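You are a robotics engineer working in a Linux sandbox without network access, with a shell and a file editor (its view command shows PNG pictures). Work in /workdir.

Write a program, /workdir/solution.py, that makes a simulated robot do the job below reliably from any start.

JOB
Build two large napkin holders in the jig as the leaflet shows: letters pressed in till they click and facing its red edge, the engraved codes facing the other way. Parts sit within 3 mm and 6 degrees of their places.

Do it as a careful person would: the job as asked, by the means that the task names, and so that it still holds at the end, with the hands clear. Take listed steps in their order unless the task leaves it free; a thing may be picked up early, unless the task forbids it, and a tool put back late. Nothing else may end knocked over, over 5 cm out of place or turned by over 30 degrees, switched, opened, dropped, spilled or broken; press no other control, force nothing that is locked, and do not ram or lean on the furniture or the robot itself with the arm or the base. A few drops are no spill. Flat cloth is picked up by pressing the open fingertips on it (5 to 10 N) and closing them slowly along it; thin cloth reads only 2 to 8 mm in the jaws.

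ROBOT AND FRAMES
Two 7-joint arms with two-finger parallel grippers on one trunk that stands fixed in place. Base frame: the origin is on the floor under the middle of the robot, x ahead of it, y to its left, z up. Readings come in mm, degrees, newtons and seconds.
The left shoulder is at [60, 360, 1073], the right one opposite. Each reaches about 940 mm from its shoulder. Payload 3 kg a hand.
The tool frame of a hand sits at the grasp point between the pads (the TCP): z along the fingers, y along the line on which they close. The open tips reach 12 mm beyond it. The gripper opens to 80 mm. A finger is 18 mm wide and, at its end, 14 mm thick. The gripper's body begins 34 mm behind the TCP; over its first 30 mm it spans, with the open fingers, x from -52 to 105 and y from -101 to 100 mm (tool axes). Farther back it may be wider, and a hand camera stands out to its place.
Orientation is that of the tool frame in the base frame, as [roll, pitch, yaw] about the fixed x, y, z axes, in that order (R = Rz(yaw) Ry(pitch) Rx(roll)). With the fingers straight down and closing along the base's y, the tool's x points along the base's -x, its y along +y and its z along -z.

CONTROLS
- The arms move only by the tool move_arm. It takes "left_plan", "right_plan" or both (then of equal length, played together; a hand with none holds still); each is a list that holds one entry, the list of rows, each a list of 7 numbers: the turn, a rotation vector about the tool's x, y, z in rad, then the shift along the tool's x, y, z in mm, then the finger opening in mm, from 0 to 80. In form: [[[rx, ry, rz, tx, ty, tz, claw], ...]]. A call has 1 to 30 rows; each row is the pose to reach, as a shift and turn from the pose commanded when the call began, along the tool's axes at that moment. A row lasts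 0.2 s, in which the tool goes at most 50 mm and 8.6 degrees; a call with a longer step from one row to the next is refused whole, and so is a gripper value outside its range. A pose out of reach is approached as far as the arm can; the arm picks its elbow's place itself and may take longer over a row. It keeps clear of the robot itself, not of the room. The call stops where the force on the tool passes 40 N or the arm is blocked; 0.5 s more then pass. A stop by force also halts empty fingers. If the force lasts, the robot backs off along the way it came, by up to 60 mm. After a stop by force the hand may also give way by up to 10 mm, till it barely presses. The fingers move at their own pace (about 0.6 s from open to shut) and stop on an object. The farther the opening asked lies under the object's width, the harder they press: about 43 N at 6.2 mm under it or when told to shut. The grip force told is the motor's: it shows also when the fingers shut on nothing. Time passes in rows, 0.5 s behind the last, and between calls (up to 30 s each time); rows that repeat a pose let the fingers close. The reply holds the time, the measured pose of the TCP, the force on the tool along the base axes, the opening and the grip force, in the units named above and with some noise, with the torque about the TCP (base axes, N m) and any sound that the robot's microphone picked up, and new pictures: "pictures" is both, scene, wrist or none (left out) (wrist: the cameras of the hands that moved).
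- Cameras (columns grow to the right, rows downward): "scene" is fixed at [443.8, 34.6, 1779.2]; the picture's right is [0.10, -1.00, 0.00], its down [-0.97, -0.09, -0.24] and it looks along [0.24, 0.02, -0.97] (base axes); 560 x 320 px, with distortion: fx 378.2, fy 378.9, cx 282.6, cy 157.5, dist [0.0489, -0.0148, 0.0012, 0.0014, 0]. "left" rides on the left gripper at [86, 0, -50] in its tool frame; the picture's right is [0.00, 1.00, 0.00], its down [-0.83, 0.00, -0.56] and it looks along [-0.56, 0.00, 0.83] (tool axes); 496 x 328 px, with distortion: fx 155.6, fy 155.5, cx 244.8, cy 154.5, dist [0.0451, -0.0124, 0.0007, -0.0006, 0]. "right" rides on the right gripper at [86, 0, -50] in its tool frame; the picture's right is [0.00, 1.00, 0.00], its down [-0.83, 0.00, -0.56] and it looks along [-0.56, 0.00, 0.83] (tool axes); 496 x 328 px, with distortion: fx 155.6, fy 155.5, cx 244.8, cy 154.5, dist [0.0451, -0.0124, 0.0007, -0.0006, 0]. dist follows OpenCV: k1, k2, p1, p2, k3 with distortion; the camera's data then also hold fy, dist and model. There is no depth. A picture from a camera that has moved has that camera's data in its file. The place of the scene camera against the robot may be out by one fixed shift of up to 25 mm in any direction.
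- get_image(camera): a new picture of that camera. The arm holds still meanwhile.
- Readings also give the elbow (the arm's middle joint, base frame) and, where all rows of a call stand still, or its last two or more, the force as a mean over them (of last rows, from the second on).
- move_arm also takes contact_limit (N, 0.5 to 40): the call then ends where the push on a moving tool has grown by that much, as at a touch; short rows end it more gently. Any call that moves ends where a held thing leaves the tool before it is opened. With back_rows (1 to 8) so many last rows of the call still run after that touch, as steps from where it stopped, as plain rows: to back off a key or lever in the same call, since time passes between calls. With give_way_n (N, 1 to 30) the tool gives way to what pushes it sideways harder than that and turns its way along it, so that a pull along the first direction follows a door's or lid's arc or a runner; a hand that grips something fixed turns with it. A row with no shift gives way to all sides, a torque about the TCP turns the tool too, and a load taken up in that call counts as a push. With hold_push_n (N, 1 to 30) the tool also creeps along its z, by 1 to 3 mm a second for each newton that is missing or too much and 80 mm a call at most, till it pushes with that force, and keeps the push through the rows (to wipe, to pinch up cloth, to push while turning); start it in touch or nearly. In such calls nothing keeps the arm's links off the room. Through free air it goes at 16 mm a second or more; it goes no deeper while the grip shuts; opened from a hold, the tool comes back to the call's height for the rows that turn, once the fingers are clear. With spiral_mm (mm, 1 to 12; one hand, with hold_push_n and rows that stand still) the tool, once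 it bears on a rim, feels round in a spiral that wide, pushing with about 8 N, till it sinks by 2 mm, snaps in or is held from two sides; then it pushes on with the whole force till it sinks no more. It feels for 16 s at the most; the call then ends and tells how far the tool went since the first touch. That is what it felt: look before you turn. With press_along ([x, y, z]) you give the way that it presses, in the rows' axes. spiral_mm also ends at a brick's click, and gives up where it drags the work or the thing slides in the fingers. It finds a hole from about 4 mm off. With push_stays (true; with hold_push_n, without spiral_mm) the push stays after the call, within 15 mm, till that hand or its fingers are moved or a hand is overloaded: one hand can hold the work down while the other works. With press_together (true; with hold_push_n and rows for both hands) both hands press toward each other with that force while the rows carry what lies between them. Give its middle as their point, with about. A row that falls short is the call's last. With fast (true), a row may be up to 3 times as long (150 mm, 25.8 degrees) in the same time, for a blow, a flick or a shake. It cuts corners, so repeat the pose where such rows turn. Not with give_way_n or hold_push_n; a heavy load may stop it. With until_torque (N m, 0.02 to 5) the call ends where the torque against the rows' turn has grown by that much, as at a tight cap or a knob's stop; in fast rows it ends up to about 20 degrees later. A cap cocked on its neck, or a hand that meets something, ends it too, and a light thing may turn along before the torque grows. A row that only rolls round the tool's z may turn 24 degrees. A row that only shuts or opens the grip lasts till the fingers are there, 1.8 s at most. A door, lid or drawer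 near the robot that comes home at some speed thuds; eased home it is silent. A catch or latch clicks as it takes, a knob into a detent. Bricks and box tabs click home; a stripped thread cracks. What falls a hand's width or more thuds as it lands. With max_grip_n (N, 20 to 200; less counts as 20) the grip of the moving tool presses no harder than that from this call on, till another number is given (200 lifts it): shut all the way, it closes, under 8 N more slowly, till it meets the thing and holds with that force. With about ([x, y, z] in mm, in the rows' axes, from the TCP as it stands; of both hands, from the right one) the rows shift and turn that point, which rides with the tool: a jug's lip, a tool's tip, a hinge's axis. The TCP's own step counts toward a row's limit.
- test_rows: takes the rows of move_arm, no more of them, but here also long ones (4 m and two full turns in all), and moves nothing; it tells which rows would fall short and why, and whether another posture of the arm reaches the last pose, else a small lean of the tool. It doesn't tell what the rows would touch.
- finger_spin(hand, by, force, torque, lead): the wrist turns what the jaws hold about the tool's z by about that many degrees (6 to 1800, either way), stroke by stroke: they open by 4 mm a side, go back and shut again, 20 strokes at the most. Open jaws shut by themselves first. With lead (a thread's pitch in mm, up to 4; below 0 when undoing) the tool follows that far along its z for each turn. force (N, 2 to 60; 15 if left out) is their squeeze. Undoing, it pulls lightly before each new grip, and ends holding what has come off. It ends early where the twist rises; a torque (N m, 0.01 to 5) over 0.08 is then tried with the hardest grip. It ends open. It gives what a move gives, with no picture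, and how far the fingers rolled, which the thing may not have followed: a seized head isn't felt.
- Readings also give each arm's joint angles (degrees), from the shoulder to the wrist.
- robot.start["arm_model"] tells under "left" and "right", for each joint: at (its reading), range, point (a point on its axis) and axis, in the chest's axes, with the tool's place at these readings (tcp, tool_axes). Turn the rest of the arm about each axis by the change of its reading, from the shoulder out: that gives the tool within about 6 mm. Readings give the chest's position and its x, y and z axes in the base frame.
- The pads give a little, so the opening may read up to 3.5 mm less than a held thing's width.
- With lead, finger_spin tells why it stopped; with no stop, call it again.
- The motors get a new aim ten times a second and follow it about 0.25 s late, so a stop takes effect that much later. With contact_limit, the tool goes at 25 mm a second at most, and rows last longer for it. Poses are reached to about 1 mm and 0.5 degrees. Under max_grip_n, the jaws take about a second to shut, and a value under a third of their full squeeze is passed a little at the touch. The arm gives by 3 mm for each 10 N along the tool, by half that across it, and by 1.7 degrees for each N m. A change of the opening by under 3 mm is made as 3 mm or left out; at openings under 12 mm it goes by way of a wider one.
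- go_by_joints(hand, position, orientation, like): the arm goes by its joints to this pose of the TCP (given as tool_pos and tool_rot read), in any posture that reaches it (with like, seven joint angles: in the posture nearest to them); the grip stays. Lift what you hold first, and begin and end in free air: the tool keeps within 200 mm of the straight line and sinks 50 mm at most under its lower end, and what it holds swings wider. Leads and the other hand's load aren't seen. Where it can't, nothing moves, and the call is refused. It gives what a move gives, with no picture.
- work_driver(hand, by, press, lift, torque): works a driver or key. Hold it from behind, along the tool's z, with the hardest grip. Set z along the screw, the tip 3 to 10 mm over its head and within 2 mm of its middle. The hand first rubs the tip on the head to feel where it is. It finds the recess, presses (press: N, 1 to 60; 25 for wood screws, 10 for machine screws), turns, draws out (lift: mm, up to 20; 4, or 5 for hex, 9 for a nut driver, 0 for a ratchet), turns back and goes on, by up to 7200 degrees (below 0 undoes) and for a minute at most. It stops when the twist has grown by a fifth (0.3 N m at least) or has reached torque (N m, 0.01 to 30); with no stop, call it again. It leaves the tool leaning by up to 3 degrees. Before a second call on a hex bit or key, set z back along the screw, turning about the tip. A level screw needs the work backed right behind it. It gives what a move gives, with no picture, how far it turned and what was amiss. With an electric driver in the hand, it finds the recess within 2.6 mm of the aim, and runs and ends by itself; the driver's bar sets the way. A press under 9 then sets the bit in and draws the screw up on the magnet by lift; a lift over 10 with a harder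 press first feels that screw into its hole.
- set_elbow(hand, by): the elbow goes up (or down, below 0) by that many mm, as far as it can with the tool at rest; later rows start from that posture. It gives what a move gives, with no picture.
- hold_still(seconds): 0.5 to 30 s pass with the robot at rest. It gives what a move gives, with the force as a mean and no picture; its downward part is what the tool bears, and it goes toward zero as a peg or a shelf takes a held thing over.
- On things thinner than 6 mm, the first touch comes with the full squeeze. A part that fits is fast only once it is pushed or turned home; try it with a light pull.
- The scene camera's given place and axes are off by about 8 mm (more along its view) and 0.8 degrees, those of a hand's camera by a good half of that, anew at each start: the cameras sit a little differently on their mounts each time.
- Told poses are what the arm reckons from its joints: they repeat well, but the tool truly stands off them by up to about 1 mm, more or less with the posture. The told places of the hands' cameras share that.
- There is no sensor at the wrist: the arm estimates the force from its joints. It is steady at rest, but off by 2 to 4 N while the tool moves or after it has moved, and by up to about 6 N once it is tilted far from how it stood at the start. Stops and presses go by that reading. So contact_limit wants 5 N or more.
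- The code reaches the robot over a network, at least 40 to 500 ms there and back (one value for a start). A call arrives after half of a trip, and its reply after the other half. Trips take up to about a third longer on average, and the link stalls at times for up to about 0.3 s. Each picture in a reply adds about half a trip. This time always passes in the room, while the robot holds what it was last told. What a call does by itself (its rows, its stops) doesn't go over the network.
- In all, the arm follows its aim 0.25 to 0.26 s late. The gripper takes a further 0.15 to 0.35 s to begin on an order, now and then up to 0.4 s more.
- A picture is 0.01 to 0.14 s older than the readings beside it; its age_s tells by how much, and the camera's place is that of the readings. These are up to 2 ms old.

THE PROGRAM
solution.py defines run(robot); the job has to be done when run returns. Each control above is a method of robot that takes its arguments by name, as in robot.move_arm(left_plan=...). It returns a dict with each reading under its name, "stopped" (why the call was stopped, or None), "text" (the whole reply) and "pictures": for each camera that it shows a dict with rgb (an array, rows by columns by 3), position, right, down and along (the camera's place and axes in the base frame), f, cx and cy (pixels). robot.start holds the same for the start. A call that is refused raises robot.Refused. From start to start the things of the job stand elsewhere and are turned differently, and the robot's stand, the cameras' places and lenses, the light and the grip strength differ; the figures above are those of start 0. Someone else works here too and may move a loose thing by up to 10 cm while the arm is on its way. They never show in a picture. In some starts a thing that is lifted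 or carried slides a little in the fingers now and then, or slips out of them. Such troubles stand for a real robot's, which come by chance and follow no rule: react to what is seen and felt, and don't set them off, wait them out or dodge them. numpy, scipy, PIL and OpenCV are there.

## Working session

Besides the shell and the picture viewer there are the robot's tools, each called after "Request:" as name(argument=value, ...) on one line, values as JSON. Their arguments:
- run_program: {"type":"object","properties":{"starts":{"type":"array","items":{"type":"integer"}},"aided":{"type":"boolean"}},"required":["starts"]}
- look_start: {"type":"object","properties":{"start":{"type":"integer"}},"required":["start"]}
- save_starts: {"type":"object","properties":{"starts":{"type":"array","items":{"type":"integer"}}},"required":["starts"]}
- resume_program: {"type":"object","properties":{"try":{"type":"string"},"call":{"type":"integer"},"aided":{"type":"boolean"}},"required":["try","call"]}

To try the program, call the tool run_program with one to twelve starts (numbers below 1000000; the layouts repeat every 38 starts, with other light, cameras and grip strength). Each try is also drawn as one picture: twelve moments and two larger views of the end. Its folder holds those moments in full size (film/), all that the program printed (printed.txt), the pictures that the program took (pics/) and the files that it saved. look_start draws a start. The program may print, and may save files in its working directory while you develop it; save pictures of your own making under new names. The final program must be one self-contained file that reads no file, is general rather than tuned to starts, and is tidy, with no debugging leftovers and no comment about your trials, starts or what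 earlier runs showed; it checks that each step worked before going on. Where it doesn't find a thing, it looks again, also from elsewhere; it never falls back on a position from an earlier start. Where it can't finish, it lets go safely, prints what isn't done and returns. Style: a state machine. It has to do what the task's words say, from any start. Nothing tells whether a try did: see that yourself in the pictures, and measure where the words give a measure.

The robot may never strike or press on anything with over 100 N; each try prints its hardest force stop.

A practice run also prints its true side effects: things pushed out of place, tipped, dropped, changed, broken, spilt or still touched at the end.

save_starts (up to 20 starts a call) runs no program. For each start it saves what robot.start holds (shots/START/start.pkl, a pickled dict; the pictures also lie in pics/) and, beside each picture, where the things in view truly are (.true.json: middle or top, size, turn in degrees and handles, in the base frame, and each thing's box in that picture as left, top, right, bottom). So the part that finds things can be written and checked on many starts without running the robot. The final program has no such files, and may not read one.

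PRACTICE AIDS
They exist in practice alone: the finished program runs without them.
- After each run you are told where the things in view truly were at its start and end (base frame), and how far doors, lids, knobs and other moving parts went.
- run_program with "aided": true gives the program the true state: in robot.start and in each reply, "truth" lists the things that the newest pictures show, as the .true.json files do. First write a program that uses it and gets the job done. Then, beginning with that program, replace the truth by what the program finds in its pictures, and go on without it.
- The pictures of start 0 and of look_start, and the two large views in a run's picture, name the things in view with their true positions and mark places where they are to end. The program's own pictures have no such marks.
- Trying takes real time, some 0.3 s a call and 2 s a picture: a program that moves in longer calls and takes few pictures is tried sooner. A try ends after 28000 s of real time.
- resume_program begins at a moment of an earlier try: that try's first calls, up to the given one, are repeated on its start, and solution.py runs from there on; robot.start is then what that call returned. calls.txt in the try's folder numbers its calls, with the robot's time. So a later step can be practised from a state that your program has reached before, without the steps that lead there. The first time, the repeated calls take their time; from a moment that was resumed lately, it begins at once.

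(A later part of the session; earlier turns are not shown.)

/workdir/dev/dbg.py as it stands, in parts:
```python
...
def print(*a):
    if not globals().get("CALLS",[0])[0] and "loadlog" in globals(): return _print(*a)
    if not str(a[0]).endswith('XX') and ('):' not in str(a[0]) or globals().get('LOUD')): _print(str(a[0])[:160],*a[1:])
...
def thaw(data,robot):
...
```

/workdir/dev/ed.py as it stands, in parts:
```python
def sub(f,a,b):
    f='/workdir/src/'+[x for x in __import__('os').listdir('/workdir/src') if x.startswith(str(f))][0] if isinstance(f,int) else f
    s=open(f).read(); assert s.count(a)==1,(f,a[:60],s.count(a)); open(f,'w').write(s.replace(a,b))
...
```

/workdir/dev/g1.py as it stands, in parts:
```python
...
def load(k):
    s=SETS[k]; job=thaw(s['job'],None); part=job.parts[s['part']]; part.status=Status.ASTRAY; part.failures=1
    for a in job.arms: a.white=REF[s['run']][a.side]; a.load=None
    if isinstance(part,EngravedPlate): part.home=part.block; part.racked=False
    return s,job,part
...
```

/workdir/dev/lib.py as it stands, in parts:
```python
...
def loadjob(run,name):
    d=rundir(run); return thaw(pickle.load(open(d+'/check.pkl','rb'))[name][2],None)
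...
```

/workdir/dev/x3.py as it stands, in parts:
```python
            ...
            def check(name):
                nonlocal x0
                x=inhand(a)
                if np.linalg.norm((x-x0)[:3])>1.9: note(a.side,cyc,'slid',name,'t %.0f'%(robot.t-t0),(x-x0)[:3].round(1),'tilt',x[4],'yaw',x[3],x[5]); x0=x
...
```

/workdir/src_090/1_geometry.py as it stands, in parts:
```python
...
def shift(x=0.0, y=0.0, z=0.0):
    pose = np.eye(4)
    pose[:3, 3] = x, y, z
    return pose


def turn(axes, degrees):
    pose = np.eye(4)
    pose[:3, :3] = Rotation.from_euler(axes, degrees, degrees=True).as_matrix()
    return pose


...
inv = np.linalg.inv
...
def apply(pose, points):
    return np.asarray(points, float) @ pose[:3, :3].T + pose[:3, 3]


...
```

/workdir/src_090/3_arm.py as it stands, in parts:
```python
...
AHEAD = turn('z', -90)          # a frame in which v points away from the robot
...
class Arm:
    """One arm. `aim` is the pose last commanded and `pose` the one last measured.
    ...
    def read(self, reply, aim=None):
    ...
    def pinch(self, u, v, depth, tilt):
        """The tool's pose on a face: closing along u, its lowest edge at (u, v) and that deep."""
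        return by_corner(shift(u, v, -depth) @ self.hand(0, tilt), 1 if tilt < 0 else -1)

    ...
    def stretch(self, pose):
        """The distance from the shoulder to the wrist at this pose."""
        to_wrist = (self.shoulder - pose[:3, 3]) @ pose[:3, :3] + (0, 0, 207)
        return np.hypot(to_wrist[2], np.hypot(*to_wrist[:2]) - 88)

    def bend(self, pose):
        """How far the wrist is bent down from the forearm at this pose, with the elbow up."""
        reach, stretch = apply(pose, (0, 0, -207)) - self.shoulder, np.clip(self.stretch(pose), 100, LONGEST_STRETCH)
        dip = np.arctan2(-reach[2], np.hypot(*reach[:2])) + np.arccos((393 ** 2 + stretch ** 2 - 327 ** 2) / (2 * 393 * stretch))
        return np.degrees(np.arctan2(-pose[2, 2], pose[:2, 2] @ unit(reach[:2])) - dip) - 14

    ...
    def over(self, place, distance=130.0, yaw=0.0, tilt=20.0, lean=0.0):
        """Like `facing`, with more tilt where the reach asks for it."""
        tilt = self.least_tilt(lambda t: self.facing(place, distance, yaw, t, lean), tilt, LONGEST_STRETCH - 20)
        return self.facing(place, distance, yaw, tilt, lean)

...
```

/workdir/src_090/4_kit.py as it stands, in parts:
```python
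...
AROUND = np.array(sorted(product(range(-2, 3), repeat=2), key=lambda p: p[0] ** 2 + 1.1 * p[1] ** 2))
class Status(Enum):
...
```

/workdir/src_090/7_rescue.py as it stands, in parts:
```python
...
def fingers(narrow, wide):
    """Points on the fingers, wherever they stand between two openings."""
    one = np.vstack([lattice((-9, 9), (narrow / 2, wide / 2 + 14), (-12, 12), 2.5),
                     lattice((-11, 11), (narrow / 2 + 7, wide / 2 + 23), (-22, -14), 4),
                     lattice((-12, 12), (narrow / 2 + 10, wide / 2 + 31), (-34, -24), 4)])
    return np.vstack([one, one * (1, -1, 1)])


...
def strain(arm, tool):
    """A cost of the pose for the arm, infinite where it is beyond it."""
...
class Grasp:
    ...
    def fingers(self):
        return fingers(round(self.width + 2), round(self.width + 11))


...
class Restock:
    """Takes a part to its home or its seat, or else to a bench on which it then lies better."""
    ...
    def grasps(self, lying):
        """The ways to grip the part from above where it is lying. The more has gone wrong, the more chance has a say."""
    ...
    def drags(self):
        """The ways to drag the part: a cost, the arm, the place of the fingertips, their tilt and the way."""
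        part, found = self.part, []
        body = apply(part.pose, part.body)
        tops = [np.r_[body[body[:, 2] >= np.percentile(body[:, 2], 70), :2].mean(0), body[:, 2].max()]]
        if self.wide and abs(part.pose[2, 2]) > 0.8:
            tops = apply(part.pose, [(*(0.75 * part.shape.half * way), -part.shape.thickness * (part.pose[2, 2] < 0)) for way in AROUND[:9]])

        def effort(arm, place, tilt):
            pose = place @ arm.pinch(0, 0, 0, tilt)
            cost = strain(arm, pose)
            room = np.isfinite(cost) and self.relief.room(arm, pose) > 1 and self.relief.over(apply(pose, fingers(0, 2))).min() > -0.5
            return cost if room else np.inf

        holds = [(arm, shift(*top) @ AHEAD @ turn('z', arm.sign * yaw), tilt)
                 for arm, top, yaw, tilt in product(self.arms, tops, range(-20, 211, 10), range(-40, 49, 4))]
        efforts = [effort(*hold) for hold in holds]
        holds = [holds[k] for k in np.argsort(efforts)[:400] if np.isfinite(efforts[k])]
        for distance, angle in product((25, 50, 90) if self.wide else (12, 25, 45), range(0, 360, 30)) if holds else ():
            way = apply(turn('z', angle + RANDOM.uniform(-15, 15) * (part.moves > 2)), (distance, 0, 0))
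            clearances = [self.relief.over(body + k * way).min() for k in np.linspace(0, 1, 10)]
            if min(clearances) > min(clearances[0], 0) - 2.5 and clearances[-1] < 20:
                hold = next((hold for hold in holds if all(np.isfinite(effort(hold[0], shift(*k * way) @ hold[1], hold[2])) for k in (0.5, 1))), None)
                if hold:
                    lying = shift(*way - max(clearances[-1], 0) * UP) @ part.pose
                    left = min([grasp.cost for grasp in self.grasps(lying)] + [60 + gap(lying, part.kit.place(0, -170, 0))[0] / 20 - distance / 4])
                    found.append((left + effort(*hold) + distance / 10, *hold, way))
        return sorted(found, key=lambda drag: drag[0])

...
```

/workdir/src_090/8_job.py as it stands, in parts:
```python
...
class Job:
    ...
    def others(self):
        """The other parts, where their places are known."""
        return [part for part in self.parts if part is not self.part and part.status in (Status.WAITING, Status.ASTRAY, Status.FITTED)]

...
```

```bash
cd /workdir; cat src/4_kit.py; sed -n 268,295p src/7_rescue.py; cat dev/mk.sh dev/inj.py dev/cfg.py dev/rs.py dev/cap.py
```

```text
# ---------------------------------------------------------------- a kit and its parts

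UPRIGHT = turn('x', 90)         # a plate that stands with its face toward the red edge
TABLE, TABLE_EDGE = -8.0, -280.0                # its w and v in the jig's frame
TRAY_TOP = 12.3                 # the faces of the characters on their rails, in the jig's frame
CALIBRATION_VIEWS = [(105, 200, 0, 20), (150, 110, 0, 20), (55, 110, 0, 20), (105, 120, 0, -5), (105, 130, 0, 45),
                     (105, 120, 45, 10), (105, 120, 90, 0, -15), (105, 120, 90, 0, 15), (105, 120, 135, 0),
                     (135, 110, 180, -10), (75, 110, 180, -10)]
AROUND = np.array(sorted(product(range(-2, 3), repeat=2), key=lambda p: p[0] ** 2 + 1.1 * p[1] ** 2))


class Status(Enum):
    WAITING = auto()            # at its home
    ASTRAY = auto()             # elsewhere, at its pose
    LOST = auto()               # not seen since it was at its pose
    HELD = auto()
    FITTED = auto()
    LEFT = auto()               # given up


def find_jig(arm):
    """The jig's pose, from its red edge."""
    for x, outward, tilt in ((560, 60, 25), (480, 0, 15), (620, 160, 35), (560, -60, 25)):
        arm.travel(shift(x, outward * arm.sign, 1000) @ AHEAD @ arm.hand(0, tilt))
        view = arm.look()
        score, pose = view.search(RED_EDGE, shift(730, 0, 748) @ AHEAD, 200, range(-12, 13, 3), 0.5)[0]
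        fit = Fit(RED_EDGE, [view], pose, FLAT)
        note('jig', score, fit.share)
        if score > 0.5:
            return fit.pose @ shift(0, 46.4)
    raise Failed('the jig was not found')


class Kit:
    """The pocket and the parts on one side, with the arm on that side and the other as its helper."""

    def __init__(self, arm, helper, jig):
        self.arm, self.helper, self.jig = arm, helper, jig
        self.out = -arm.sign
        self.pocket = self.other = self.foot = self.front = self.rear = None
        self.characters = []

    def place(self, outward, v, w):
        return self.jig @ shift(self.out * outward, v, w)

    def calibrate(self):
        """Finds how the arm's camera sits, from views of the two letters and a touch on one of them."""
        arm = self.arm
        trays = {glyph.shape: glyph.tray for glyph in GLYPHS if not glyph.digit}

        def centre_jig(poses):
            self.jig = shift(*np.mean([(pose - self.place(*trays[shape], TRAY_TOP))[:3, 3] for shape, pose in poses], 0)) @ self.jig

        sightings = []
        for outward, distance, *angles in CALIBRATION_VIEWS:
            arm.travel(arm.over(self.place(outward, -129.5, TRAY_TOP), distance, *angles), 0 if sightings else TRAVEL_HEIGHT)
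            view = arm.look()
            matches = {shape: view.search(shape, self.place(*tray, TRAY_TOP), 25 if sightings else 45)[0][1] for shape, tray in trays.items()}
            fits = {shape: Fit(shape, [view], pose, (0.7, 0.7, 10, 10, 10, 5)) for shape, pose in matches.items()}
            seen = [shape for shape in trays if fits[shape].share > 0.6]
            if seen and not sightings:
                centre_jig((shape, matches[shape]) for shape in seen)
            sightings += [(shape, view, fits[shape]) for shape in seen]
        if len(sightings) < 6:
            raise Failed(f'the {arm.side} camera did not see the letters')
        _, poses, _ = calibrate(sightings)
        letter, v = (poses[LETTER_N], 0) if LETTER_N in poses else (poses[LETTER_K], -6)
        arm.grip(0)
        arm.travel(raised(letter, 20) @ arm.pinch(0, v, 0, 3), 0)
        height = arm.touch(letter, v, 3)[2, 3]
        arm.grip(80)
        arm.mount, poses, scatter = calibrate(sightings, height)
        note('mount', to_vector(arm.mount), scatter, len(sightings))
        if scatter > 0.5:
            raise Failed(f'the views of the {arm.side} camera do not agree')
        centre_jig(poses.items())
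        bare = apply(self.jig, [[(self.out * 210, v, TABLE) for v in range(-250, -60, 5)]])
        arm.white = np.median(np.vstack([view.sample(view.rgb, bare)[view.sees(view.project(bare))] for _, view, _ in sightings]), 0)

    def measure_pocket(self):
        arm, self.pocket = self.arm, self.place(POCKET_U, 0, 0)
        views = []
        for distance, *angles in ((150, 0, 30), (130, 90, 10, -10)):
            arm.travel(arm.over(self.pocket @ shift(0, -10), distance, *angles), 860)
            views.append(arm.look())
        top = raised(self.pocket, FENCE_HEIGHT)
        guesses = [top] + [pose for reach in (6, 25) for _, pose in views[0].search(FENCES, top, reach, (-2, 0, 2))[:1]]
        fit = max((Fit(FENCES, views, guess, LYING[:5] + (3,)) for guess in guesses), key=lambda fit: fit.share)
        note('pocket', desc(fit.pose), fit.share, to_vector(inv(top) @ fit.pose))
        if fit.share < 0.65:
            raise Failed(f'the {arm.side} pocket was not found')
        self.pocket = raised(levelled(fit.pose), -FENCE_HEIGHT)
        self.jig = self.pocket @ shift(-self.out * POCKET_U)

    def list_parts(self, other):
        self.other = other
        self.foot = Foot(self)
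        self.front = DrilledPlate(self)
        self.rear = EngravedPlate(self)
        self.characters = [Character(self, glyph) for glyph in GLYPHS]

    def watch(self, height=37.0, tilt=60.0, lean=15.0):
        """The helper's view from the front, of a place that high over the foot."""
        helper = self.helper
        pose = helper.over(self.foot.pose @ shift(-self.out * 20, -25, height), 200, 0, tilt, lean)
        if not helper.turned_up:
            helper.turn_up()
            helper.travel(shift(-50) @ pose)
        helper.move(pose)
        return helper.look()

    def overhead(self):
        """The arm's view from right above the foot, between the plates."""
        arm = self.arm
        self.helper.park()
        arm.travel(arm.over(levelled(self.foot.pose) @ shift(0, -17), 235, 0, 15), 920)
        return arm.look()


class Part:
    """A part of a kit. It waits at `home`, and `pose` is where it was last seen or left.

    It is built in by `find`, `take` and `install`, once the part that it `needs` is fitted.
    The pads turn it by up to `give` degrees as they shut on it."""
    grip_force, tries_per_grip, give = 200, 3, 3

    def __init__(self, kit, name, shape, home, needs=None):
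        self.kit, self.arm, self.helper, self.out = kit, kit.arm, kit.helper, kit.out
        self.name, self.shape, self.needs = f'{kit.arm.side} {name}', shape, needs
        self.body = np.vstack([shape.points, shape.points - (0, 0, shape.thickness)])
        self.home = self.pose = home
        self.status, self.failures, self.moves = Status.WAITING, 0, 0
        self.sought, self.misses = [], []           # points looked at and grasps tried in vain

    @property
    def due(self):
        """Whether it is the part's turn."""
        return not self.needs or self.needs.status is Status.FITTED

    @property
    def at_home(self):
        return (np.abs(to_vector(inv(self.home) @ self.pose)) < (4, 4, 8, 5, 5, 2.5)).all()

    @property
    def face_down(self):
        return self.home[2, 2] < -0.5

    @property
    def upside(self):
        """From the face's frame to that of the side which lies up at its home, and back."""
        return self.shape.flip if self.face_down else np.eye(4)

    def accept(self, fit, share):
        """Takes the fit for the part's pose at home, if it is good enough."""
        note('find', self.name, desc(inv(self.pose) @ fit.pose), fit.share, fit.holes)
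        if fit.share < share:
            self.status = Status.LOST
            raise Failed('it is not where it was expected')
        self.pose = fit.pose

    def sight(self, arm, distance, height=TRAVEL_HEIGHT, spread=LYING, **angles):
        """Looks at the part where it lies flat, and fits its shape."""
        upper = levelled(self.pose @ self.upside)
        arm.travel(arm.over(upper, distance, **angles), height)
        view = arm.look()
        return Fit(self.shape, [view], view.search(self.shape, upper, 25, range(-10, 11, 5))[0][1] @ self.upside, spread)

    def back_off(self):
        """Takes the hands out of tight places, after a step has failed."""
        for arm in (self.arm, self.helper):
            if arm.load:
                arm.move(raised(arm.aim, 20))
            elif arm.aim[2, 3] < TRAVEL_HEIGHT + 50:
                arm.move(arm.aim @ shift(0, 0, -25))

    # ------------------------------------------------------------ once it has gone astray

    def recheck(self):
        """Looks for the part in those of its places that a search cannot make out."""

    def signs(self, pose, views):
        """How much the views speak for the part's back being where the pose has it."""
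        return 0.0

    def classify(self):
        """Notes whether the part, as it was found, needs no moving."""
        self.home = min(self.homes(), key=lambda home: gap(home, self.pose)[1])
        self.status = Status.WAITING if self.at_home else Status.ASTRAY

    def homes(self):
        """The poses in which the part can wait."""
        return [self.home]

    def site(self, u, v, angle=None):
        """The frame of a grip, which closes along its x: at that angle to u, or else on the faces."""
        return shift(u, v, -self.shape.thickness / 2) @ (turn('y', 90) if angle is None else turn('z', angle))

    def entries(self, grasp):
        """Poses from which the part can be installed with that grasp, with a cost for each."""
        return []

    def remaining(self, poses):
        """A cost of what is left to do once the part is let go in these orientations."""
        costs = [np.where(poses[:, 2, 2] < -0.94, 85.0, np.inf)]
        for home in self.homes():
            slant = np.degrees(np.arccos(np.clip(poses[:, :3, 2] @ home[:3, 2], -1, 1)))
            falls_back = slant < 82 - np.degrees(np.arctan(self.shape.thickness / 2 / self.shape.half.min()))
            askew = 6 - 2 * (poses[:, :3, :3] * home[:3, :3]).sum((1, 2))
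            costs.append(np.where(falls_back, 30 + (slant / 25) ** 2 + askew, np.inf))
        return np.min(costs, 0)


class Foot(Part):
    def __init__(self, kit):
        super().__init__(kit, 'foot', FOOT, kit.place(315, -200.5, 14.6))

    @property
    def seat(self):
        return raised(self.kit.pocket, FOOT_THICKNESS)

    def tipped(self, tilt):
        """The foot in its pocket, with its far edge raised."""
        return self.kit.pocket @ shift(0, -FOOT_WIDTH / 2) @ turn('x', tilt) @ shift(0, FOOT_WIDTH / 2, FOOT_THICKNESS)

    def find(self):
        self.helper.park()
        self.accept(self.sight(self.arm, 170, yaw=180, tilt=0), 0.45)

    def take(self):
        """Pushes the foot a little away from the rack behind it, and grips it across its width."""
        arm = self.arm
        arm.grip(0)
        start, end = (by_corner(levelled(self.pose) @ shift(0, v, -6) @ arm.hand(180, 10), 1) for v in (34, 22))
        arm.travel(start, 0)
        arm.move(end, step=3)
        arm.move(raised(start, 25))
        arm.grip(80)
        self.pose = self.pose @ shift(0, -8)
        self.accept(self.sight(arm, 170, 0, yaw=180, tilt=0), 0.45)
        gripped = levelled(self.pose) @ shift(0, -7)
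        arm.travel(by_corner(gripped @ shift(self.out * 10, 0, -6) @ arm.hand(90, 3, 20), 1))
        arm.seize(self, gripped, FOOT_WIDTH)
        arm.move(shift(-15, 0, 30) @ arm.aim)

    def measure_hold(self):
        arm = self.arm
        fit = Fit(FOOT, [arm.look()], arm.pose @ arm.held, FREE, 10)
        note('held', desc(inv(arm.pose @ arm.held) @ fit.pose), fit.share)
        arm.held = inv(arm.pose) @ fit.pose

    def install(self):
        """Lays the foot between the fences. Where the reach asks for a tilt, it is slid against the near ones."""
        arm, pocket = self.arm, self.kit.pocket

        def pose_at(tilt, u=0.0, v=0.0, w=0.0):
            return pocket @ shift(u, v, w) @ inv(pocket) @ self.tipped(tilt) @ inv(arm.held)

        self.measure_hold()
        tilt = arm.least_tilt(lambda t: pose_at(t, 0, 2), 1)
        behind = 2.5 if tilt > 7 else 0.0
        if gap(arm.aim, pose_at(tilt))[0] > 80:
            arm.move(*[placed(arm.aim, self.kit.place(70, v, 45)[:3, 3]) for v in (-200, -65)])
        arm.travel(pose_at(tilt, 0, behind, 25), 0)
        self.measure_hold()
        for u, v in 1.2 * AROUND[:9] + (0, behind):
            arm.settle(pose_at(tilt, u, v, 9), 0.5)
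            height = (arm.lean(pose_at(tilt, u, v, -2)) - pose_at(tilt))[2, 3]
            note('down', tilt, u, v, height, arm.force)
            if height < (4.4 if behind else 2.5):
                break
        else:
            raise Failed('it did not go between the fences')
        arm.lean(pose_at(tilt, u, v, height))
        if behind:
            arm.lean(pose_at(tilt, u, -2, height), 1)
            arm.lean(placed(arm.aim, arm.pose[:3, 3]))
        arm.release(FOOT_WIDTH + 6, Status.LOST)
        arm.move(raised(arm.aim, 30))
        arm.grip(80)
        self.pose = self.seat
        self.accept(self.sight(arm, 140, 0, FREE, tilt=25), 0.45)
        if not self.seated(self.pose):
            raise Failed('it does not lie flat in its pocket')
        self.status = Status.FITTED

    def measure_seat(self):
        """Looks again where the foot lies, past the plate that stands in its front slots."""
        fit = Fit(FOOT, [self.kit.overhead()], self.pose, LYING, 4, lambda points, _: points[:, 1] > -12)
        note('foot', to_vector(inv(self.pose) @ fit.pose), to_vector(inv(self.seat) @ fit.pose), fit.share)
        if fit.share > 0.5 and self.seated(fit.pose):
            self.pose = fit.pose

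    def seated(self, pose):
        error = to_vector(inv(self.seat) @ pose)
        return np.abs(error[:3]).max() < 2.5 and np.abs(error[3:]).max() < 3

    def classify(self):
        super().classify()
        if self.seated(self.pose):
            self.status = Status.FITTED

    def sites(self):
        """Where the part can be gripped: the grip's frame, the width there and a cost."""
        return ([(self.site(u, 0, 90), FOOT_WIDTH, abs(u) / 10) for u in (0, -20, 20, -45, 45)]
                + [(self.site(0, v), FOOT_THICKNESS, 5) for v in (-20, 20)])

    def entries(self, grasp):
        return [(self.tipped(tilt), tilt / 4) for tilt in (1, 8, 15, 22) if grasp.arm is self.arm]
                ray = unit((pose - facing[0].pose)[:3, 3])
                fit.pose = shift(*ray * ((pose - fit.pose)[:3, 3] @ ray)) @ fit.pose
            return fit

        def merit(fit):
            sunk = max(-1.5 - self.relief.over(apply(fit.pose, part.body), self.relief.lowest).min(), 0)
            return fit.share + 0.01 * fit.holes + part.signs(fit.pose, views) - 0.03 * sunk - gap(fit.pose, part.home)[1] / 1e4

        poses = covering(shape, views, maps, point, 10 + self.size / 2, self.kits[0].jig[2, 3] + TABLE)
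        poses += [part.pose] * np.allclose(point, part.pose[:3, 3])
        if not poses or not views:
            return None, 0
        pose = max(map(fitted, poses), key=lambda fit: fit.share).pose
        fit = max((fitted(pose @ side @ turn('z', angle)) for side in (np.eye(4), shape.flip) for angle in (0, 180)), key=merit)
        inner = apply(fit.pose, [shape.points - 1.2 * np.cross(UP, shape.tangents) - w * UP for w in (0.8, shape.thickness - 0.8)])
        colours = np.concatenate([view.sample(bodies, inner)[~view.screened(inner)] for view, (_, bodies) in zip(views, maps)])
        return fit, fit.share + 0.4 * colours.sum() / max(len(colours), len(views) * len(shape.points)) - 0.2


# ---------------------------------------------------------------- taking it back

BENCHES = (                     # free places on either side: outward, v and a cost of gripping there
    (219, -224, 0), (105, -242, 2), (0, -222, 3), (219, -170, 7), (315, 15, 9), (105, -152, 16), (95, -10, 18))
WIDE_BENCHES = (                # those for plates and feet
    (222, -224, 0), (315, -200.5, 0), (315, 15, 5), (105, -152, 0), (0, -152, 0), (95, -10, 5))
LAYING_ANGLES = np.array(list(product(range(0, 181, 45), range(-56, 65, 4), (0, -20, 20))))


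#!/bin/bash
# mk.sh [files] : solution.py from src + debug + files
cd /workdir; cat src/[1-9]_*.py dev/dbg.py "$@" > solution.py; python3 -m py_compile solution.py && echo ok
LOUD=False
INJ=dict(n=0,rng=None)
_seize=Arm.seize; _read=Arm.read
def seize(self,part,*a,**k):
    _seize(self,part,*a,**k)
    if INJ['rng'] is None: INJ['rng']=np.random.default_rng(int(abs(self.pose[:3,3]).sum()*1000)+globals().get('SEED',0))
    r=INJ['rng']; p,n=PROB[0 if isinstance(part,Character) else 1 if isinstance(part,Foot) else 2]
    self.drop=int(r.integers(1,n+1)) if INJ['n']<MOSTINJ and not part.failures and not part.moves and r.random()<p else 0
def read(self,reply,aim=None):
    before=getattr(self,'pose',None)
    _read(self,reply,aim)
    if self.load and getattr(self,'drop',0) and gap(before,self.pose)[0]+gap(before,self.pose)[1]>8:
        self.drop-=1
        if not self.drop:
            INJ['n']+=1; note('INJECT',self.load.name,apply(inv(self.load.kit.jig),(self.pose@self.held)[:3,3]).round())
            claw=self.claw; self.claw=min(self.opening+9,80); self.robot.move_arm(**self.plan([self.aim]*6)); self.claw=claw
            _read(self,self.robot.move_arm(**self.plan([self.aim]*6)),self.aim)
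Arm.seize=seize; Arm.read=read
PROB=((0.15,7),(0.12,6),(0.08,12)); MOSTINJ=2
TUCKLOOK=True
def cap(job,state):
    if job.robot.t>globals().get('CAP',3400): raise Stop
HOOK['check']=cap
PROB=((0.04,7),(0.08,6),(0.4,12)); MOSTINJ=2; CAP=4200; SEED=5; PUSHLOOK=True; TUCKLOOK=False
import warnings; warnings.filterwarnings('ignore')
import sys,glob,pickle,base64,numpy as np
d=sorted(glob.glob(f'/workdir/runs/{sys.argv[1]}*'))[0]; C=pickle.load(open(d+'/check.pkl','rb'))[sys.argv[2]]
for n,o in C[2]:
    if n=='Arm' and 'model' not in o:
        s=pickle.load(open(f"/workdir/shots/{int(d.split('start')[-1])%38}/start.pkl",'rb')); o['model']=s['arm_model'][o['side']]; o['chest']=np.eye(4); o['chest'][:3,3]=s['chest position']
open('/workdir/dev/s.py','w').write(f'STATE={base64.b64encode(pickle.dumps(C))!r}\nFROM={sys.argv[2]!r}\nTO={(sys.argv[3:] or [None])[0]!r}\n'); print(d.split('/')[-1],C[0])
def cap(job,state):
    if job.robot.t>4600: raise Stop
HOOK['check']=cap
PUSHLOOK=False; TUCKLOOK=False
import warnings; warnings.filterwarnings('ignore')
```

```bash
cd /workdir; ls runs/090_start204/pics | tail -12; ls runs/090_start204/pics | wc -l; tail -5 runs/090_start204/calls.txt | cut -c1-300; cat dev/dbg.py; cat dev/t1.py
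```

```text
941_left.json
941_left.png
948_left.json
948_left.png
971_left.json
971_left.png
973_left.json
973_left.png
993_left.json
993_left.png
998_left.json
998_left.png
748
2578 4330.9 s move_arm
2579 4332.1 s move_arm
2580 4334.1 s move_arm
2581 4335.9 s go_by_joints
2582 4337.7 s move_arm


# ---- debug
import pickle, base64, io, time
np.set_printoptions(precision=2,suppress=True,linewidth=200)
_print=print
def print(*a):
    if not globals().get("CALLS",[0])[0] and "loadlog" in globals(): return _print(*a)
    if not str(a[0]).endswith('XX') and ('):' not in str(a[0]) or globals().get('LOUD')): _print(str(a[0])[:160],*a[1:])
def desc(p): return np.r_[p[:3,3],Rotation.from_matrix(p[:3,:3]).as_euler('xyz',degrees=True)]
def extra(text):
    return ' | '.join(l for l in text.split('\n') if l.strip() and not any(l.startswith(k) for k in ('stops so far','time_s','left_','right_','chest','left joints','right joints')))
LOG=[]; CHECK={}; CALLS=[0]; OUT=[]; HOOK={}
def note(*a): OUT.append(f'[{CALLS[0]},{len(LOG)-1}] '+' '.join('%.2f'%x if isinstance(x,float) else str(x) for x in a))
class Counting:
    def __init__(s,r): s.r=r; s.start=r.start; s.Refused=r.Refused; s.t=r.start['time_s']; s.dt=0
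    def __getattr__(s,n):
        def call(**k):
            reply=getattr(s.r,n)(**k); CALLS[0]+=1; s.last=reply
            if 'time_s' in reply and n!='get_image': s.dt=reply['time_s']-s.t; s.t=reply['time_s']; s.gf={h:reply[h+'_gripper_force'] for h in ('left','right')}
            t=extra(reply.get('text',''))
            if n not in('get_image','test_rows') and t and 'changed by as much' not in t and t!='heard: snap': note('  !',n,t[:200])
            return reply
        return call
_look=Arm.look
def look(self):
    v=_look(self); reply=self.robot.last
    LOG.append(dict(side=self.side,cam=dict(reply['pictures'][self.side]),pose=self.pose,w=self.opening,mount=self.mount,white=self.white,told=v.told,truth=reply.get('truth'),call=CALLS[0],q=self.joints))
    v.idx=len(LOG)-1; v.truth=reply.get('truth') or []
    return v
Arm.look=look
def truths(a,names=('digit','letter')):
    if not globals().get('TRUTHS'): return []
    return [(t['name'][-5:],t['centre'],t['yaw'],t['tilt']) for t in a.look().truth if any(n in t['name'] for n in names) and t['centre'][2]>765]
_move=Arm.move
def move(self,*t,**k):
    try: return _move(self,*t,**k)
    except Failed:
        note('MOVE FAILED target',desc(t[-1]),'at',desc(self.pose),'q',self.joints); raise
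Arm.move=move
def freeze(job):
    """The job's state as plain data, with references to its objects, shapes and enums by name."""
    objs=[job,*job.arms,*job.kits,*job.parts]; G={id(v):k for k,v in globals().items() if isinstance(v,Shape)}
    def enc(v):
        for i,o in enumerate(objs):
            if v is o: return ('@obj',i)
        if id(v) in G: return ('@glob',G[id(v)])
        if isinstance(v,Enum): return ('@enum',v.name)
        if isinstance(v,Glyph): return ('@glyph',GLYPHS.index(v))
        if isinstance(v,(list,tuple)): return [enc(x) for x in v]
        return v
    return [(type(o).__name__,{k:enc(v) for k,v in vars(o).items() if k not in('robot','rescue','pictures','reply')}) for o in objs]
def thaw(data,robot):
    objs=[object.__new__(globals()[n]) for n,_ in data]
    def dec(v):
        if isinstance(v,list): return [dec(x) for x in v]
        if isinstance(v,tuple): return {'@obj':lambda i:objs[i],'@glob':lambda k:globals()[k],'@enum':lambda k:Status.__members__.get(k) or State[k],'@glyph':lambda i:GLYPHS[i]}[v[0]](v[1])
        return v
    for o,(n,d) in zip(objs,data):
        vars(o).update({k:dec(v) for k,v in d.items()})
        if n in('Job','Arm'): o.robot=robot
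    for o in objs:
        if isinstance(o,Part) and not hasattr(o,'body'):
            o.moves=0; o.body=np.vstack([o.shape.points,o.shape.points-(0,0,o.shape.thickness)]+([o.glyph.pins-(0,0,PIN_LENGTH)] if isinstance(o,Character) else []))
            if isinstance(o,Plate): o.block=o.kit.other.place(315,22.5,51.3)
            if isinstance(o,DrilledPlate): o.home=o.block
    for o in objs:
        if isinstance(o,Part) and not hasattr(o,'misses'): o.misses=[]
        if isinstance(o,Part) and not hasattr(o,'sought'): o.sought=[]
        if isinstance(o,EngravedPlate) and not hasattr(o,'racked'): o.racked=abs(o.home[2,2])<0.5
    return objs[0]
class Stop(Exception): pass
def checkpoint(job,state):
    name=state.name+(':'+job.part.name.replace(' ','_') if job.part and state.name not in('CHOOSE','INSPECT','FINISH') else '')
    if state.name!='CHOOSE':
        while name in CHECK: name+='+'
        CHECK[name]=(CALLS[0],state.name,freeze(job))
        note('==',name,'%.0f'%job.robot.t)
        if name==globals().get('TO'): raise Stop
        if 'check' in HOOK: HOOK['check'](job,state)
def main(robot):
    if 'STATE' in globals():
        CALLS[0],state,data=pickle.loads(base64.b64decode(STATE)); job=thaw(data,robot)
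        job.run(State[state])
    else: Job(robot).run()
def run(robot):
    try: main(Counting(robot))
    except Stop: print('stopped')
    finally:
        pickle.dump(LOG,open('log.pkl','wb')); pickle.dump(CHECK,open('check.pkl','wb')); open('notes.txt','w').write('\n'.join(OUT)+'\n')
import sys,pickle,numpy as np
from PIL import Image
d=sys.argv[1]; L=pickle.load(open(f'/workdir/runs/{d}/log.pkl','rb'))
key=sys.argv[2]; idx=[int(x) for x in sys.argv[3:]]
ims=[]
for i in idx:
    e=L[i]; ims.append(e['cam']['rgb'])
    print(i,e['side'],[(t['name'][-12:],t['centre'],t.get('yaw'),t.get('tilt')) for t in (e['truth'] or []) if key in t['name']])
W=2; rows=[np.hstack((ims+[ims[0]*0]*W)[k:k+W]) for k in range(0,len(ims),W)]
Image.fromarray(np.vstack(rows)).resize((int(496*W*1.5),int(328*len(rows)*1.5)),Image.LANCZOS).save('/workdir/v/a.png')
```

```bash
cd /workdir; ls runs/090_start204/pics/*.png | sed 's/.*\///' | sort -n | tail -60 | tr '\n' ' '; python3 - <<'E'
import glob,re
from PIL import Image
import numpy as np
f=sorted(glob.glob('/workdir/runs/090_start204/pics/*.png'),key=lambda p:int(p.split('/')[-1].split('_')[0]))
sel=f[-14:-2][::3]
print(sel)
ims=[np.array(Image.open(p).convert('RGB')) for p in sel]
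Image.fromarray(np.vstack([np.hstack(ims[:2]),np.hstack(ims[2:4])])).resize((1488,984),Image.LANCZOS).save('/workdir/v/a.png')
E
```

```text
2214_right.png 2223_right.png 2227_right.png 2231_right.png 2235_right.png 2239_right.png 2243_right.png 2248_right.png 2253_right.png 2259_right.png 2265_right.png 2272_right.png 2277_right.png 2282_right.png 2295_right.png 2297_right.png 2316_right.png 2321_right.png 2323_right.png 2329_right.png 2352_right.png 2354_right.png 2371_right.png 2376_right.png 2378_right.png 2385_right.png 2414_left.png 2417_left.png 2419_left.png 2439_right.png 2455_left.png 2461_right.png 2464_right.png 2466_right.png 2486_left.png 2502_right.png 2510_right.png 2516_right.png 2521_right.png 2529_right.png 2535_right.png 2540_right.png 2548_right.png 2554_right.png 2559_right.png 2567_right.png 2573_right.png 2578_right.png 2586_right.png 2592_right.png 2597_right.png 2605_right.png 2611_right.png 2618_right.png 2626_right.png 2632_right.png 2637_right.png 2643_left.png 2658_left.png 2664_right.png ['/workdir/runs/090_start204/pics/2573_right.png', '/workdir/runs/090_start204/pics/2592_right.png', '/workdir/runs/090_start204/pics/2611_right.png', '/workdir/runs/090_start204/pics/2632_right.png']
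```

View /workdir/v/a.png

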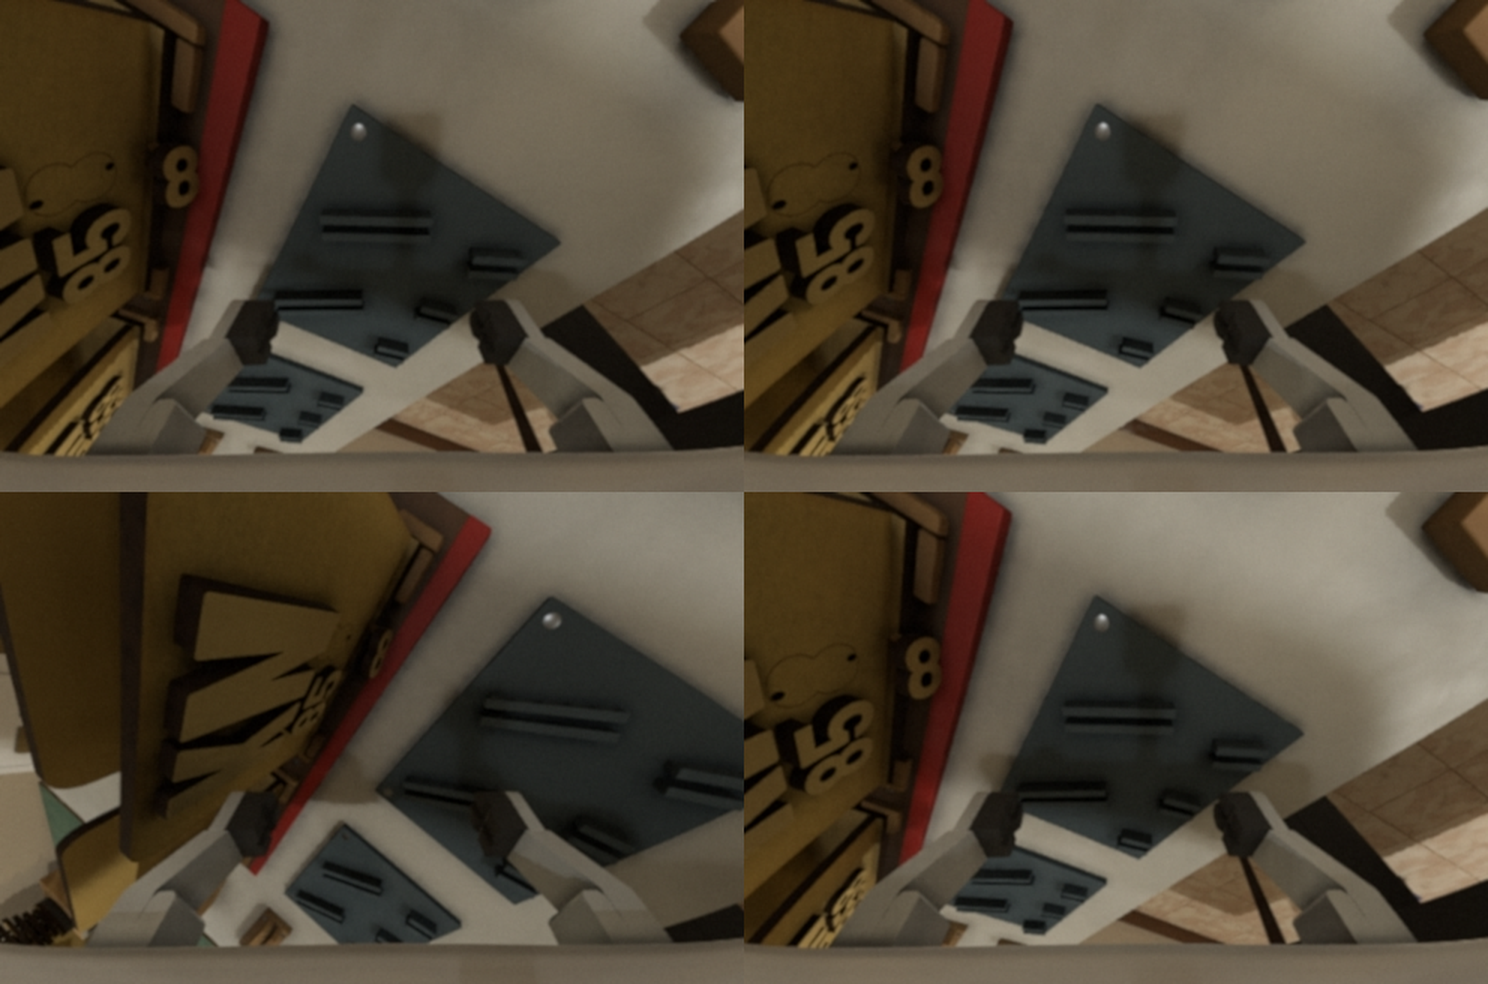

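```bash
cd /workdir; cat dev/k3.py dev/lib.py; ls dev | tr '\n' ' '; ls runs | grep 089 | tr '\n' ' '; nproc
```

```text
exec(open('/workdir/dev/lib.py').read())
import time
Arm.reaches=lambda self,*t: True
def D(job,p): return '%s y%.0f t%.0f'%(apply(inv(job.kits[0].jig),p[:3,3]).round(0),heading(inv(job.kits[0].jig)@p),angle_between(p[:3,2],UP))
for a in sys.argv[1:]:
    run,name=a.split('/'); job=loadjob(run,name); part=job.part; part.failures=part.moves=0
    print('##',a,D(job,part.pose))
    for step in range(5):
        t=time.time(); r=Restock(part,job.kits,job.others()); G=r.grasps(part.pose); m=r.choose(G)
        if not m:
            d=r.drags(); print('  grasps',len(G),'drags',len(d),d and (round(d[0][0]),d[0][1].side,d[0][3],d[0][4].round()),'%.0fs'%(time.time()-t))
            if not d: break
            part.pose=shift(*d[0][4])@part.pose; part.pose=raised(part.pose,-max(r.relief.over(apply(part.pose,part.body)).min(),0)); part.moves+=1; continue
        print('  %s w%.0f g%.0f c%.0f'%(m.grasp.arm.side,m.grasp.width,m.grasp.cost,m.cost),m.grasp.arm.attitude(m.grasp.tool)[[0,1,3]].round(),D(job,m.target),'ENTRY'*m.entry,[round(c) for _,c in r.outlooks],'%.0fs'%(time.time()-t))
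        p=m.target
        if m.entry or min(gap(p,h)[0]+gap(p,h)[1] for h in part.homes())<3: break
        if abs(p[2,2])>0.16:
            f=aligned(p,2,UP if p[2,2]>0 else -UP); pv=part.body[apply(p,part.body)[:,2].argmin()]; p=shift(*apply(p,pv)-apply(f,pv))@f; p=raised(p,-r.relief.over(apply(p,part.body)).min())
        part.pose=p; part.moves+=1
import glob,pickle,json,sys
from PIL import Image, ImageDraw
exec(''.join(open(f).read() for f in sorted(glob.glob('/workdir/src/[1-9]_*.py'))+['/workdir/dev/dbg.py']))
np.set_printoptions(precision=2,suppress=True,linewidth=170)
def overlay(view,items,s=3,box_=None,gain=1.3):
    im=Image.fromarray(np.clip(view.rgb*255*gain*(0.75+.25*view.free[...,None]),0,255).astype(np.uint8)); im=im.resize((im.width*s,im.height*s),Image.BICUBIC); d=ImageDraw.Draw(im); allp=[]
    for shape,pose in items:
        for p in view.project(apply(pose,np.vstack([shape.points,shape.holes]))):
            x,y=(p+.5)*s; d.ellipse([x-1,y-1,x+.5,y+.5],fill=(0,255,255))
            if p[0]>-500: allp.append((x,y))
    if box_ is True and allp:
        a=np.array(allp); lo=np.maximum(a.min(0)-20*s,0); hi=np.minimum(a.max(0)+20*s,im.size); im=im.crop((*lo.astype(int),*hi.astype(int)))
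    return np.array(im)
def show(rows,f='/workdir/v/a.png'):
    R=[]
    for r in rows:
        H=max(i.shape[0] for i in r); R.append(np.hstack([np.pad(i,((0,H-i.shape[0]),(0,2),(0,0))) for i in r]))
    W=max(i.shape[1] for i in R); Image.fromarray(np.vstack([np.pad(i,((0,2),(0,W-i.shape[1]),(0,0))) for i in R])).save(f)
def desc(p): return np.r_[p[:3,3],Rotation.from_matrix(p[:3,:3]).as_euler('xyz',degrees=True)]
def loadlog(run):
    d=rundir(run); return pickle.load(open(d+'/log.pkl','rb'))
def mkview(l,mount=None,white=None): return View(l['cam'],l.get('told',camera_pose(l['cam'])),l['mount'] if mount is None else mount,l.get('white',np.ones(3,np.float32)) if white is None else white,l['pose'],l['w'])
def flat(view,plane,half,s,gain=1.4,step=10,pts=None):
    im,_=view.flatten(view.rgb,plane,half,s); im=Image.fromarray(np.clip(im*255*gain,0,255).astype(np.uint8)); d=ImageDraw.Draw(im); cx,cy=im.width//2,im.height//2
    if step:
        for u in range(-int(half[0])//step*step,int(half[0])+1,step):
            for v in range(-int(half[1])//step*step,int(half[1])+1,step):
                r=1.5 if u==0 or v==0 else .6; d.ellipse([cx+u*s-r,cy-v*s-r,cx+u*s+r,cy-v*s+r],fill=(0,255,255))
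            if u%(2*step)==0: d.text((cx+u*s,2),str(u),fill=(255,255,0))
        for v in range(-int(half[1])//step*step,int(half[1])+1,step):
            if v%(2*step)==0: d.text((2,cy-v*s),str(v),fill=(255,255,0))
    if pts is not None:
        for p in pts: d.ellipse([cx+p[0]*s-.8,cy-p[1]*s-.8,cx+p[0]*s+.8,cy-p[1]*s+.8],fill=(255,0,255))
    return np.array(im)
def loadjob(run,name):
    d=rundir(run); return thaw(pickle.load(open(d+'/check.pkl','rb'))[name][2],None)
def rundir(run):
    import os
    return f'/workdir/runs/{run}' if os.path.isdir(f'/workdir/runs/{run}') else sorted(glob.glob(f'/workdir/runs/{run}*'))[0]
a1.py a2.py a3.py a4.py a5.py a6.py a7.py all.py b0.py b0p.py b1.py b2.py b2_base.pkl b2_p0.pkl b2_p1.pkl b2_p2.pkl b2_w1.pkl b2_w2.pkl b2_w3.pkl b2o.py b2p.py b3.py b3p.py b4.py b5.py b6.py b7.py b8.py b9.py ba.py base.py bx.py c0.py c1.py c2.py c3.py c4.py c5.py c6.py cam.py cap.py cases.pkl cases2.pkl casesP.pkl casesP2.pkl cfg.py chars_mean.pkl clear.py collect.py d36.py dbg.py e1.py e10.py e11.py e2.py e20.py e3.py e4.py e5.py e6.py e7.py e8.py e9.py ed.py f1.py f2.py false.pkl final.py g1.py g10.py g11.py g12.py g2.py g3.py g4.py g5.py g6.py g7.py g8.py g9.py h1.py h2.py h3.py h4.py h5.py idn.py ik.py inj.py k1.py k10.py k2.py k3.py k4.py k5.py k6.py k7.py k8.py k9.py kin.py l1.py lib.py lib_old.py log36.pkl loud.py m1.py m2.py m3.py m4.py mk.sh n.sh nochars.py p1.py p2.py p3.py p4.py plate_mean.npy poses.pkl q1.py q2.py q3.py q4.py q5.py q6.py q7.py r.pkl reach.py ref.pkl rows.pkl rows7.pkl rs.py s.py s36.py scan.py see.pkl sets.pkl shapes.py sheet.py soft.py st.py sum1.py sum2.py sum3.py sum4.py t1.py t2.py t3.py trace.py v1.py v2.py wide.pkl x1.py x2.py x3.py x36.npy x4.py x5.py x6.py x7.py y1.py 089_start117 089_start119 089_start125 089_start126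 089_start127 089_start135 089_start140 089_start145 089_start155 089_start157 089_start163 089_start164 2
```

```bash
cd /workdir; cat > dev/n1.py <<'E'
exec(open('/workdir/dev/lib.py').read())
import time
Arm.reaches=lambda self,*t: True
for d in sorted(glob.glob('runs/089*')):
    C=pickle.load(open(d+'/check.pkl','rb')); k=[n for n in C if n.startswith('INSTALL:right_last')][0]
    job=thaw(C[k][2],None); print(d,job.kits[0].jig[:3,3].round(),[a.shoulder.round() for a in job.arms])
E
python3 dev/n1.py; python3 - <<'E'
import json,glob
f=sorted(glob.glob('/workdir/runs/090_start204/pics/*.json'),key=lambda p:int(p.split('/')[-1].split('_')[0]))
print(open('/workdir/runs/090_start204/pics/2573_right.json').read()[:600])
E
```

```text
runs/089_start117 [805.  54. 748.] [array([  60.,  360., 1073.]), array([  60., -360., 1073.])]
runs/089_start119 [705. 106. 748.] [array([  60.,  360., 1073.]), array([  60., -360., 1073.])]
runs/089_start125 [805. -95. 749.] [array([  60.,  360., 1073.]), array([  60., -360., 1073.])]
runs/089_start126 [805. 105. 749.] [array([  60.,  360., 1073.]), array([  60., -360., 1073.])]
runs/089_start127 [805. -95. 749.] [array([  60.,  360., 1073.]), array([  60., -360., 1073.])]
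runs/089_start135 [756. -45. 748.] [array([  60.,  360., 1073.]), array([  60., -360., 1073.])]
runs/089_start140 [805. -95. 749.] [array([  60.,  360., 1073.]), array([  60., -360., 1073.])]
runs/089_start145 [755.  55. 748.] [array([  60.,  360., 1073.]), array([  60., -360., 1073.])]
runs/089_start155 [804.  54. 749.] [array([  60.,  360., 1073.]), array([  60., -360., 1073.])]
runs/089_start157 [705. 106. 747.] [array([  60.,  360., 1073.]), array([  60., -360., 1073.])]
runs/089_start163 [805. -95. 748.] [array([  60.,  360., 1073.]), array([  60., -360., 1073.])]
runs/089_start164 [805. 104. 748.] [array([  60.,  360., 1073.]), array([  60., -360., 1073.])]
{"position": [703.7, -249.4, 857.1], "right": [-0.8615, -0.5013, -0.0801], "down": [-0.4642, 0.7139, 0.5243], "along": [-0.2056, 0.4889, -0.8478], "f": 155.6, "cx": 244.8, "cy": 154.5, "fy": 155.5, "dist": [0.0451, -0.0124, 0.0007, -0.0006, 0], "model": "radial", "age_s": 0.088}
```

```bash
cd /workdir; cat > dev/n2.py <<'E'
exec(open('/workdir/dev/lib.py').read())
import time
Arm.reaches=lambda self,*t: True
job=loadjob('089_start135','INSTALL:right_last_8'); part=job.part
S=shift(50,0,0)
for k in job.kits:
    k.jig=S@k.jig; k.pocket=S@k.pocket
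for p in job.parts:
    p.pose=S@p.pose; p.home=S@p.home
    if hasattr(p,'rails'): p.rails=S@p.rails
for a in job.arms: a.load=None
part.status=Status.ASTRAY
J=job.kits[1].jig
part.pose=J@shift(118,-36,10.3)@turn('x',22)@turn('z',103)@shift(0,0,2.75)
r=Restock(part,job.kits,job.others())
print('clear',r.relief.over(apply(part.pose,part.body)).min())
print(len(r.grasps(part.pose)),len(r.drags()))
body=apply(part.pose,part.body); top=np.r_[body[body[:, 2] >= np.percentile(body[:, 2], 70), :2].mean(0), body[:, 2].max()]
print(apply(inv(J),top))
for arm in job.arms:
  for yaw in (-30,-15,0,15,30,150,165,180,195):
    for tilt in ((40,46,52,58,64,70) if yaw<90 else (-15,-20,-25,-30,-35)):
        pose=shift(*top)@AHEAD@turn('z',arm.sign*yaw)@arm.pinch(0,0,0,tilt)
        room=r.relief.room(arm,pose); f=r.relief.over(apply(pose,fingers(0,2))).min()
        if room>-8: print(arm.side,yaw,tilt,'stretch %.0f bend %.0f room %.1f fing %.1f strain %.1f'%(arm.stretch(pose),arm.bend(pose),room,f,strain(arm,pose)))
E
python3 dev/n2.py
```

```text
clear -101.80922785126609
0 0
[118.7  -33.1   17.05]
left -15 64 stretch 701 bend -13 room -3.9 fing -89.8 strain 18.4
left 0 40 stretch 723 bend 28 room 6.8 fing -90.0 strain inf
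left 0 46 stretch 717 bend 22 room 12.7 fing -89.4 strain inf
left 0 52 stretch 712 bend 13 room 5.3 fing -87.0 strain inf
left 0 58 stretch 709 bend 4 room -2.0 fing -84.4 strain 9.6
right 0 40 stretch 572 bend -8 room 6.8 fing -90.0 strain 9.5
right 0 46 stretch 568 bend -16 room 12.7 fing -89.4 strain inf
right 0 52 stretch 566 bend -24 room 5.3 fing -87.0 strain inf
right 0 58 stretch 567 bend -32 room -2.0 fing -84.4 strain inf
right 15 64 stretch 566 bend -35 room -3.9 fing -89.8 strain inf
```

```bash
cd /workdir; cat dev/ed.py; python3 - <<'E'
exec(open('/workdir/dev/ed.py').read())
sub(7,"""        tops = [np.r_[body[body[:, 2] >= np.percentile(body[:, 2], 70), :2].mean(0), body[:, 2].max()]]
        if self.wide and abs(part.pose[2, 2]) > 0.8:
            tops = apply(part.pose, [(*(0.75 * part.shape.half * way), -part.shape.thickness * (part.pose[2, 2] < 0)) for way in AROUND[:9]])
""","""        crest = np.r_[body[body[:, 2] >= np.percentile(body[:, 2], 70), :2].mean(0), body[:, 2].max()]
        tops = apply(part.pose, [(*(0.75 * part.shape.half * way), -part.shape.thickness * (part.pose[2, 2] < 0)) for way in AROUND[:9]])
        if abs(part.pose[2, 2]) < 0.8 or not self.wide:
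            tops = [crest, *tops] if abs(part.pose[2, 2]) > 0.4 and not self.wide else [crest]
""")
sub(7,"range(-20, 211, 10), range(-40, 49, 4))]","range(-20, 211, 10), range(-40, 57, 4))]")
E
cat > dev/n3.py <<'E'
exec(open('/workdir/dev/lib.py').read())
import time
Arm.reaches=lambda self,*t: True
def setup(F,cy,name,run='089_start135'):
    job=loadjob(run,name); S=shift(F+200.5-job.kits[0].jig[0,3],cy-job.kits[0].jig[1,3],0)
    for k in job.kits: k.jig=S@k.jig; k.pocket=S@k.pocket
    for p in job.parts:
        p.pose=S@p.pose; p.home=S@p.home
        if hasattr(p,'rails'): p.rails=S@p.rails
    for a in job.arms: a.load=None
    job.part.status=Status.ASTRAY
    return job
POSES={'rim':lambda u:shift(u,-36,10.3)@turn('x',22)@turn('z',103)@shift(0,0,2.75),
 'down':lambda u:shift(u,-39.5,2.75)@turn('x',180)@turn('z',90)@shift(0,0,2.75),
 'downlong':lambda u:shift(u,-43,2.75)@turn('x',180)@shift(0,0,2.75),
 'up':lambda u:shift(u,-39.5,6)@turn('x',-12)@turn('z',90)@shift(0,0,2.75),
 'stand':lambda u:shift(u,-35,14)@turn('x',80)@shift(0,0,2.75),
 'side':lambda u:shift(u,-35,10)@turn('x',90)@turn('z',90)@shift(0,0,2.75)}
if __name__=='__main__':
  for F,cy in ((505,105),(605,-45),(655,55)):
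    for name,u in (('INSTALL:right_first_8',72),('INSTALL:right_last_8',118)):
        job=setup(F,cy,name); part=job.part; out=[]
        for k,f in POSES.items():
            part.pose=job.kits[1].jig@f(u); r=Restock(part,job.kits,job.others()); G=r.grasps(part.pose)
            d=[] if G else r.drags(); out.append(f'{k}: g{len(G)}' if G else f'{k}: d{len(d)}'+(f'({d[0][0]:.0f},{d[0][1].side[0]},t{d[0][3]})' if d else ''))
        print(F,cy,name[8:],*out,flush=True)
E
time OMP_NUM_THREADS=1 python3 dev/n3.py
```

```text
def sub(f,a,b):
    f='/workdir/src/'+[x for x in __import__('os').listdir('/workdir/src') if x.startswith(str(f))][0] if isinstance(f,int) else f
    s=open(f).read(); assert s.count(a)==1,(f,a[:60],s.count(a)); open(f,'w').write(s.replace(a,b))
def between(f,a,z,b):
    """replace from a up to (not including) z"""
    f='/workdir/src/'+[x for x in __import__('os').listdir('/workdir/src') if x.startswith(str(f))][0]
    s=open(f).read(); assert s.count(a)==1,(f,a[:60],s.count(a)); i=s.index(a); j=s.index(z,i+len(a)) if z else len(s); open(f,'w').write(s[:i]+b+s[j:])Traceback (most recent call last):
  File "/workdir/dev/n3.py", line 26, in <module>
    print(F,cy,name[8:],*out,flush=True)
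    ~~~~~^^^^^^^^^^^^^^^^^^^^^^^^^^^^^^^
TypeError: print() got an unexpected keyword argument 'flush'

real	1m5.385s
user	0m54.685s
sys	0m0.400s
```

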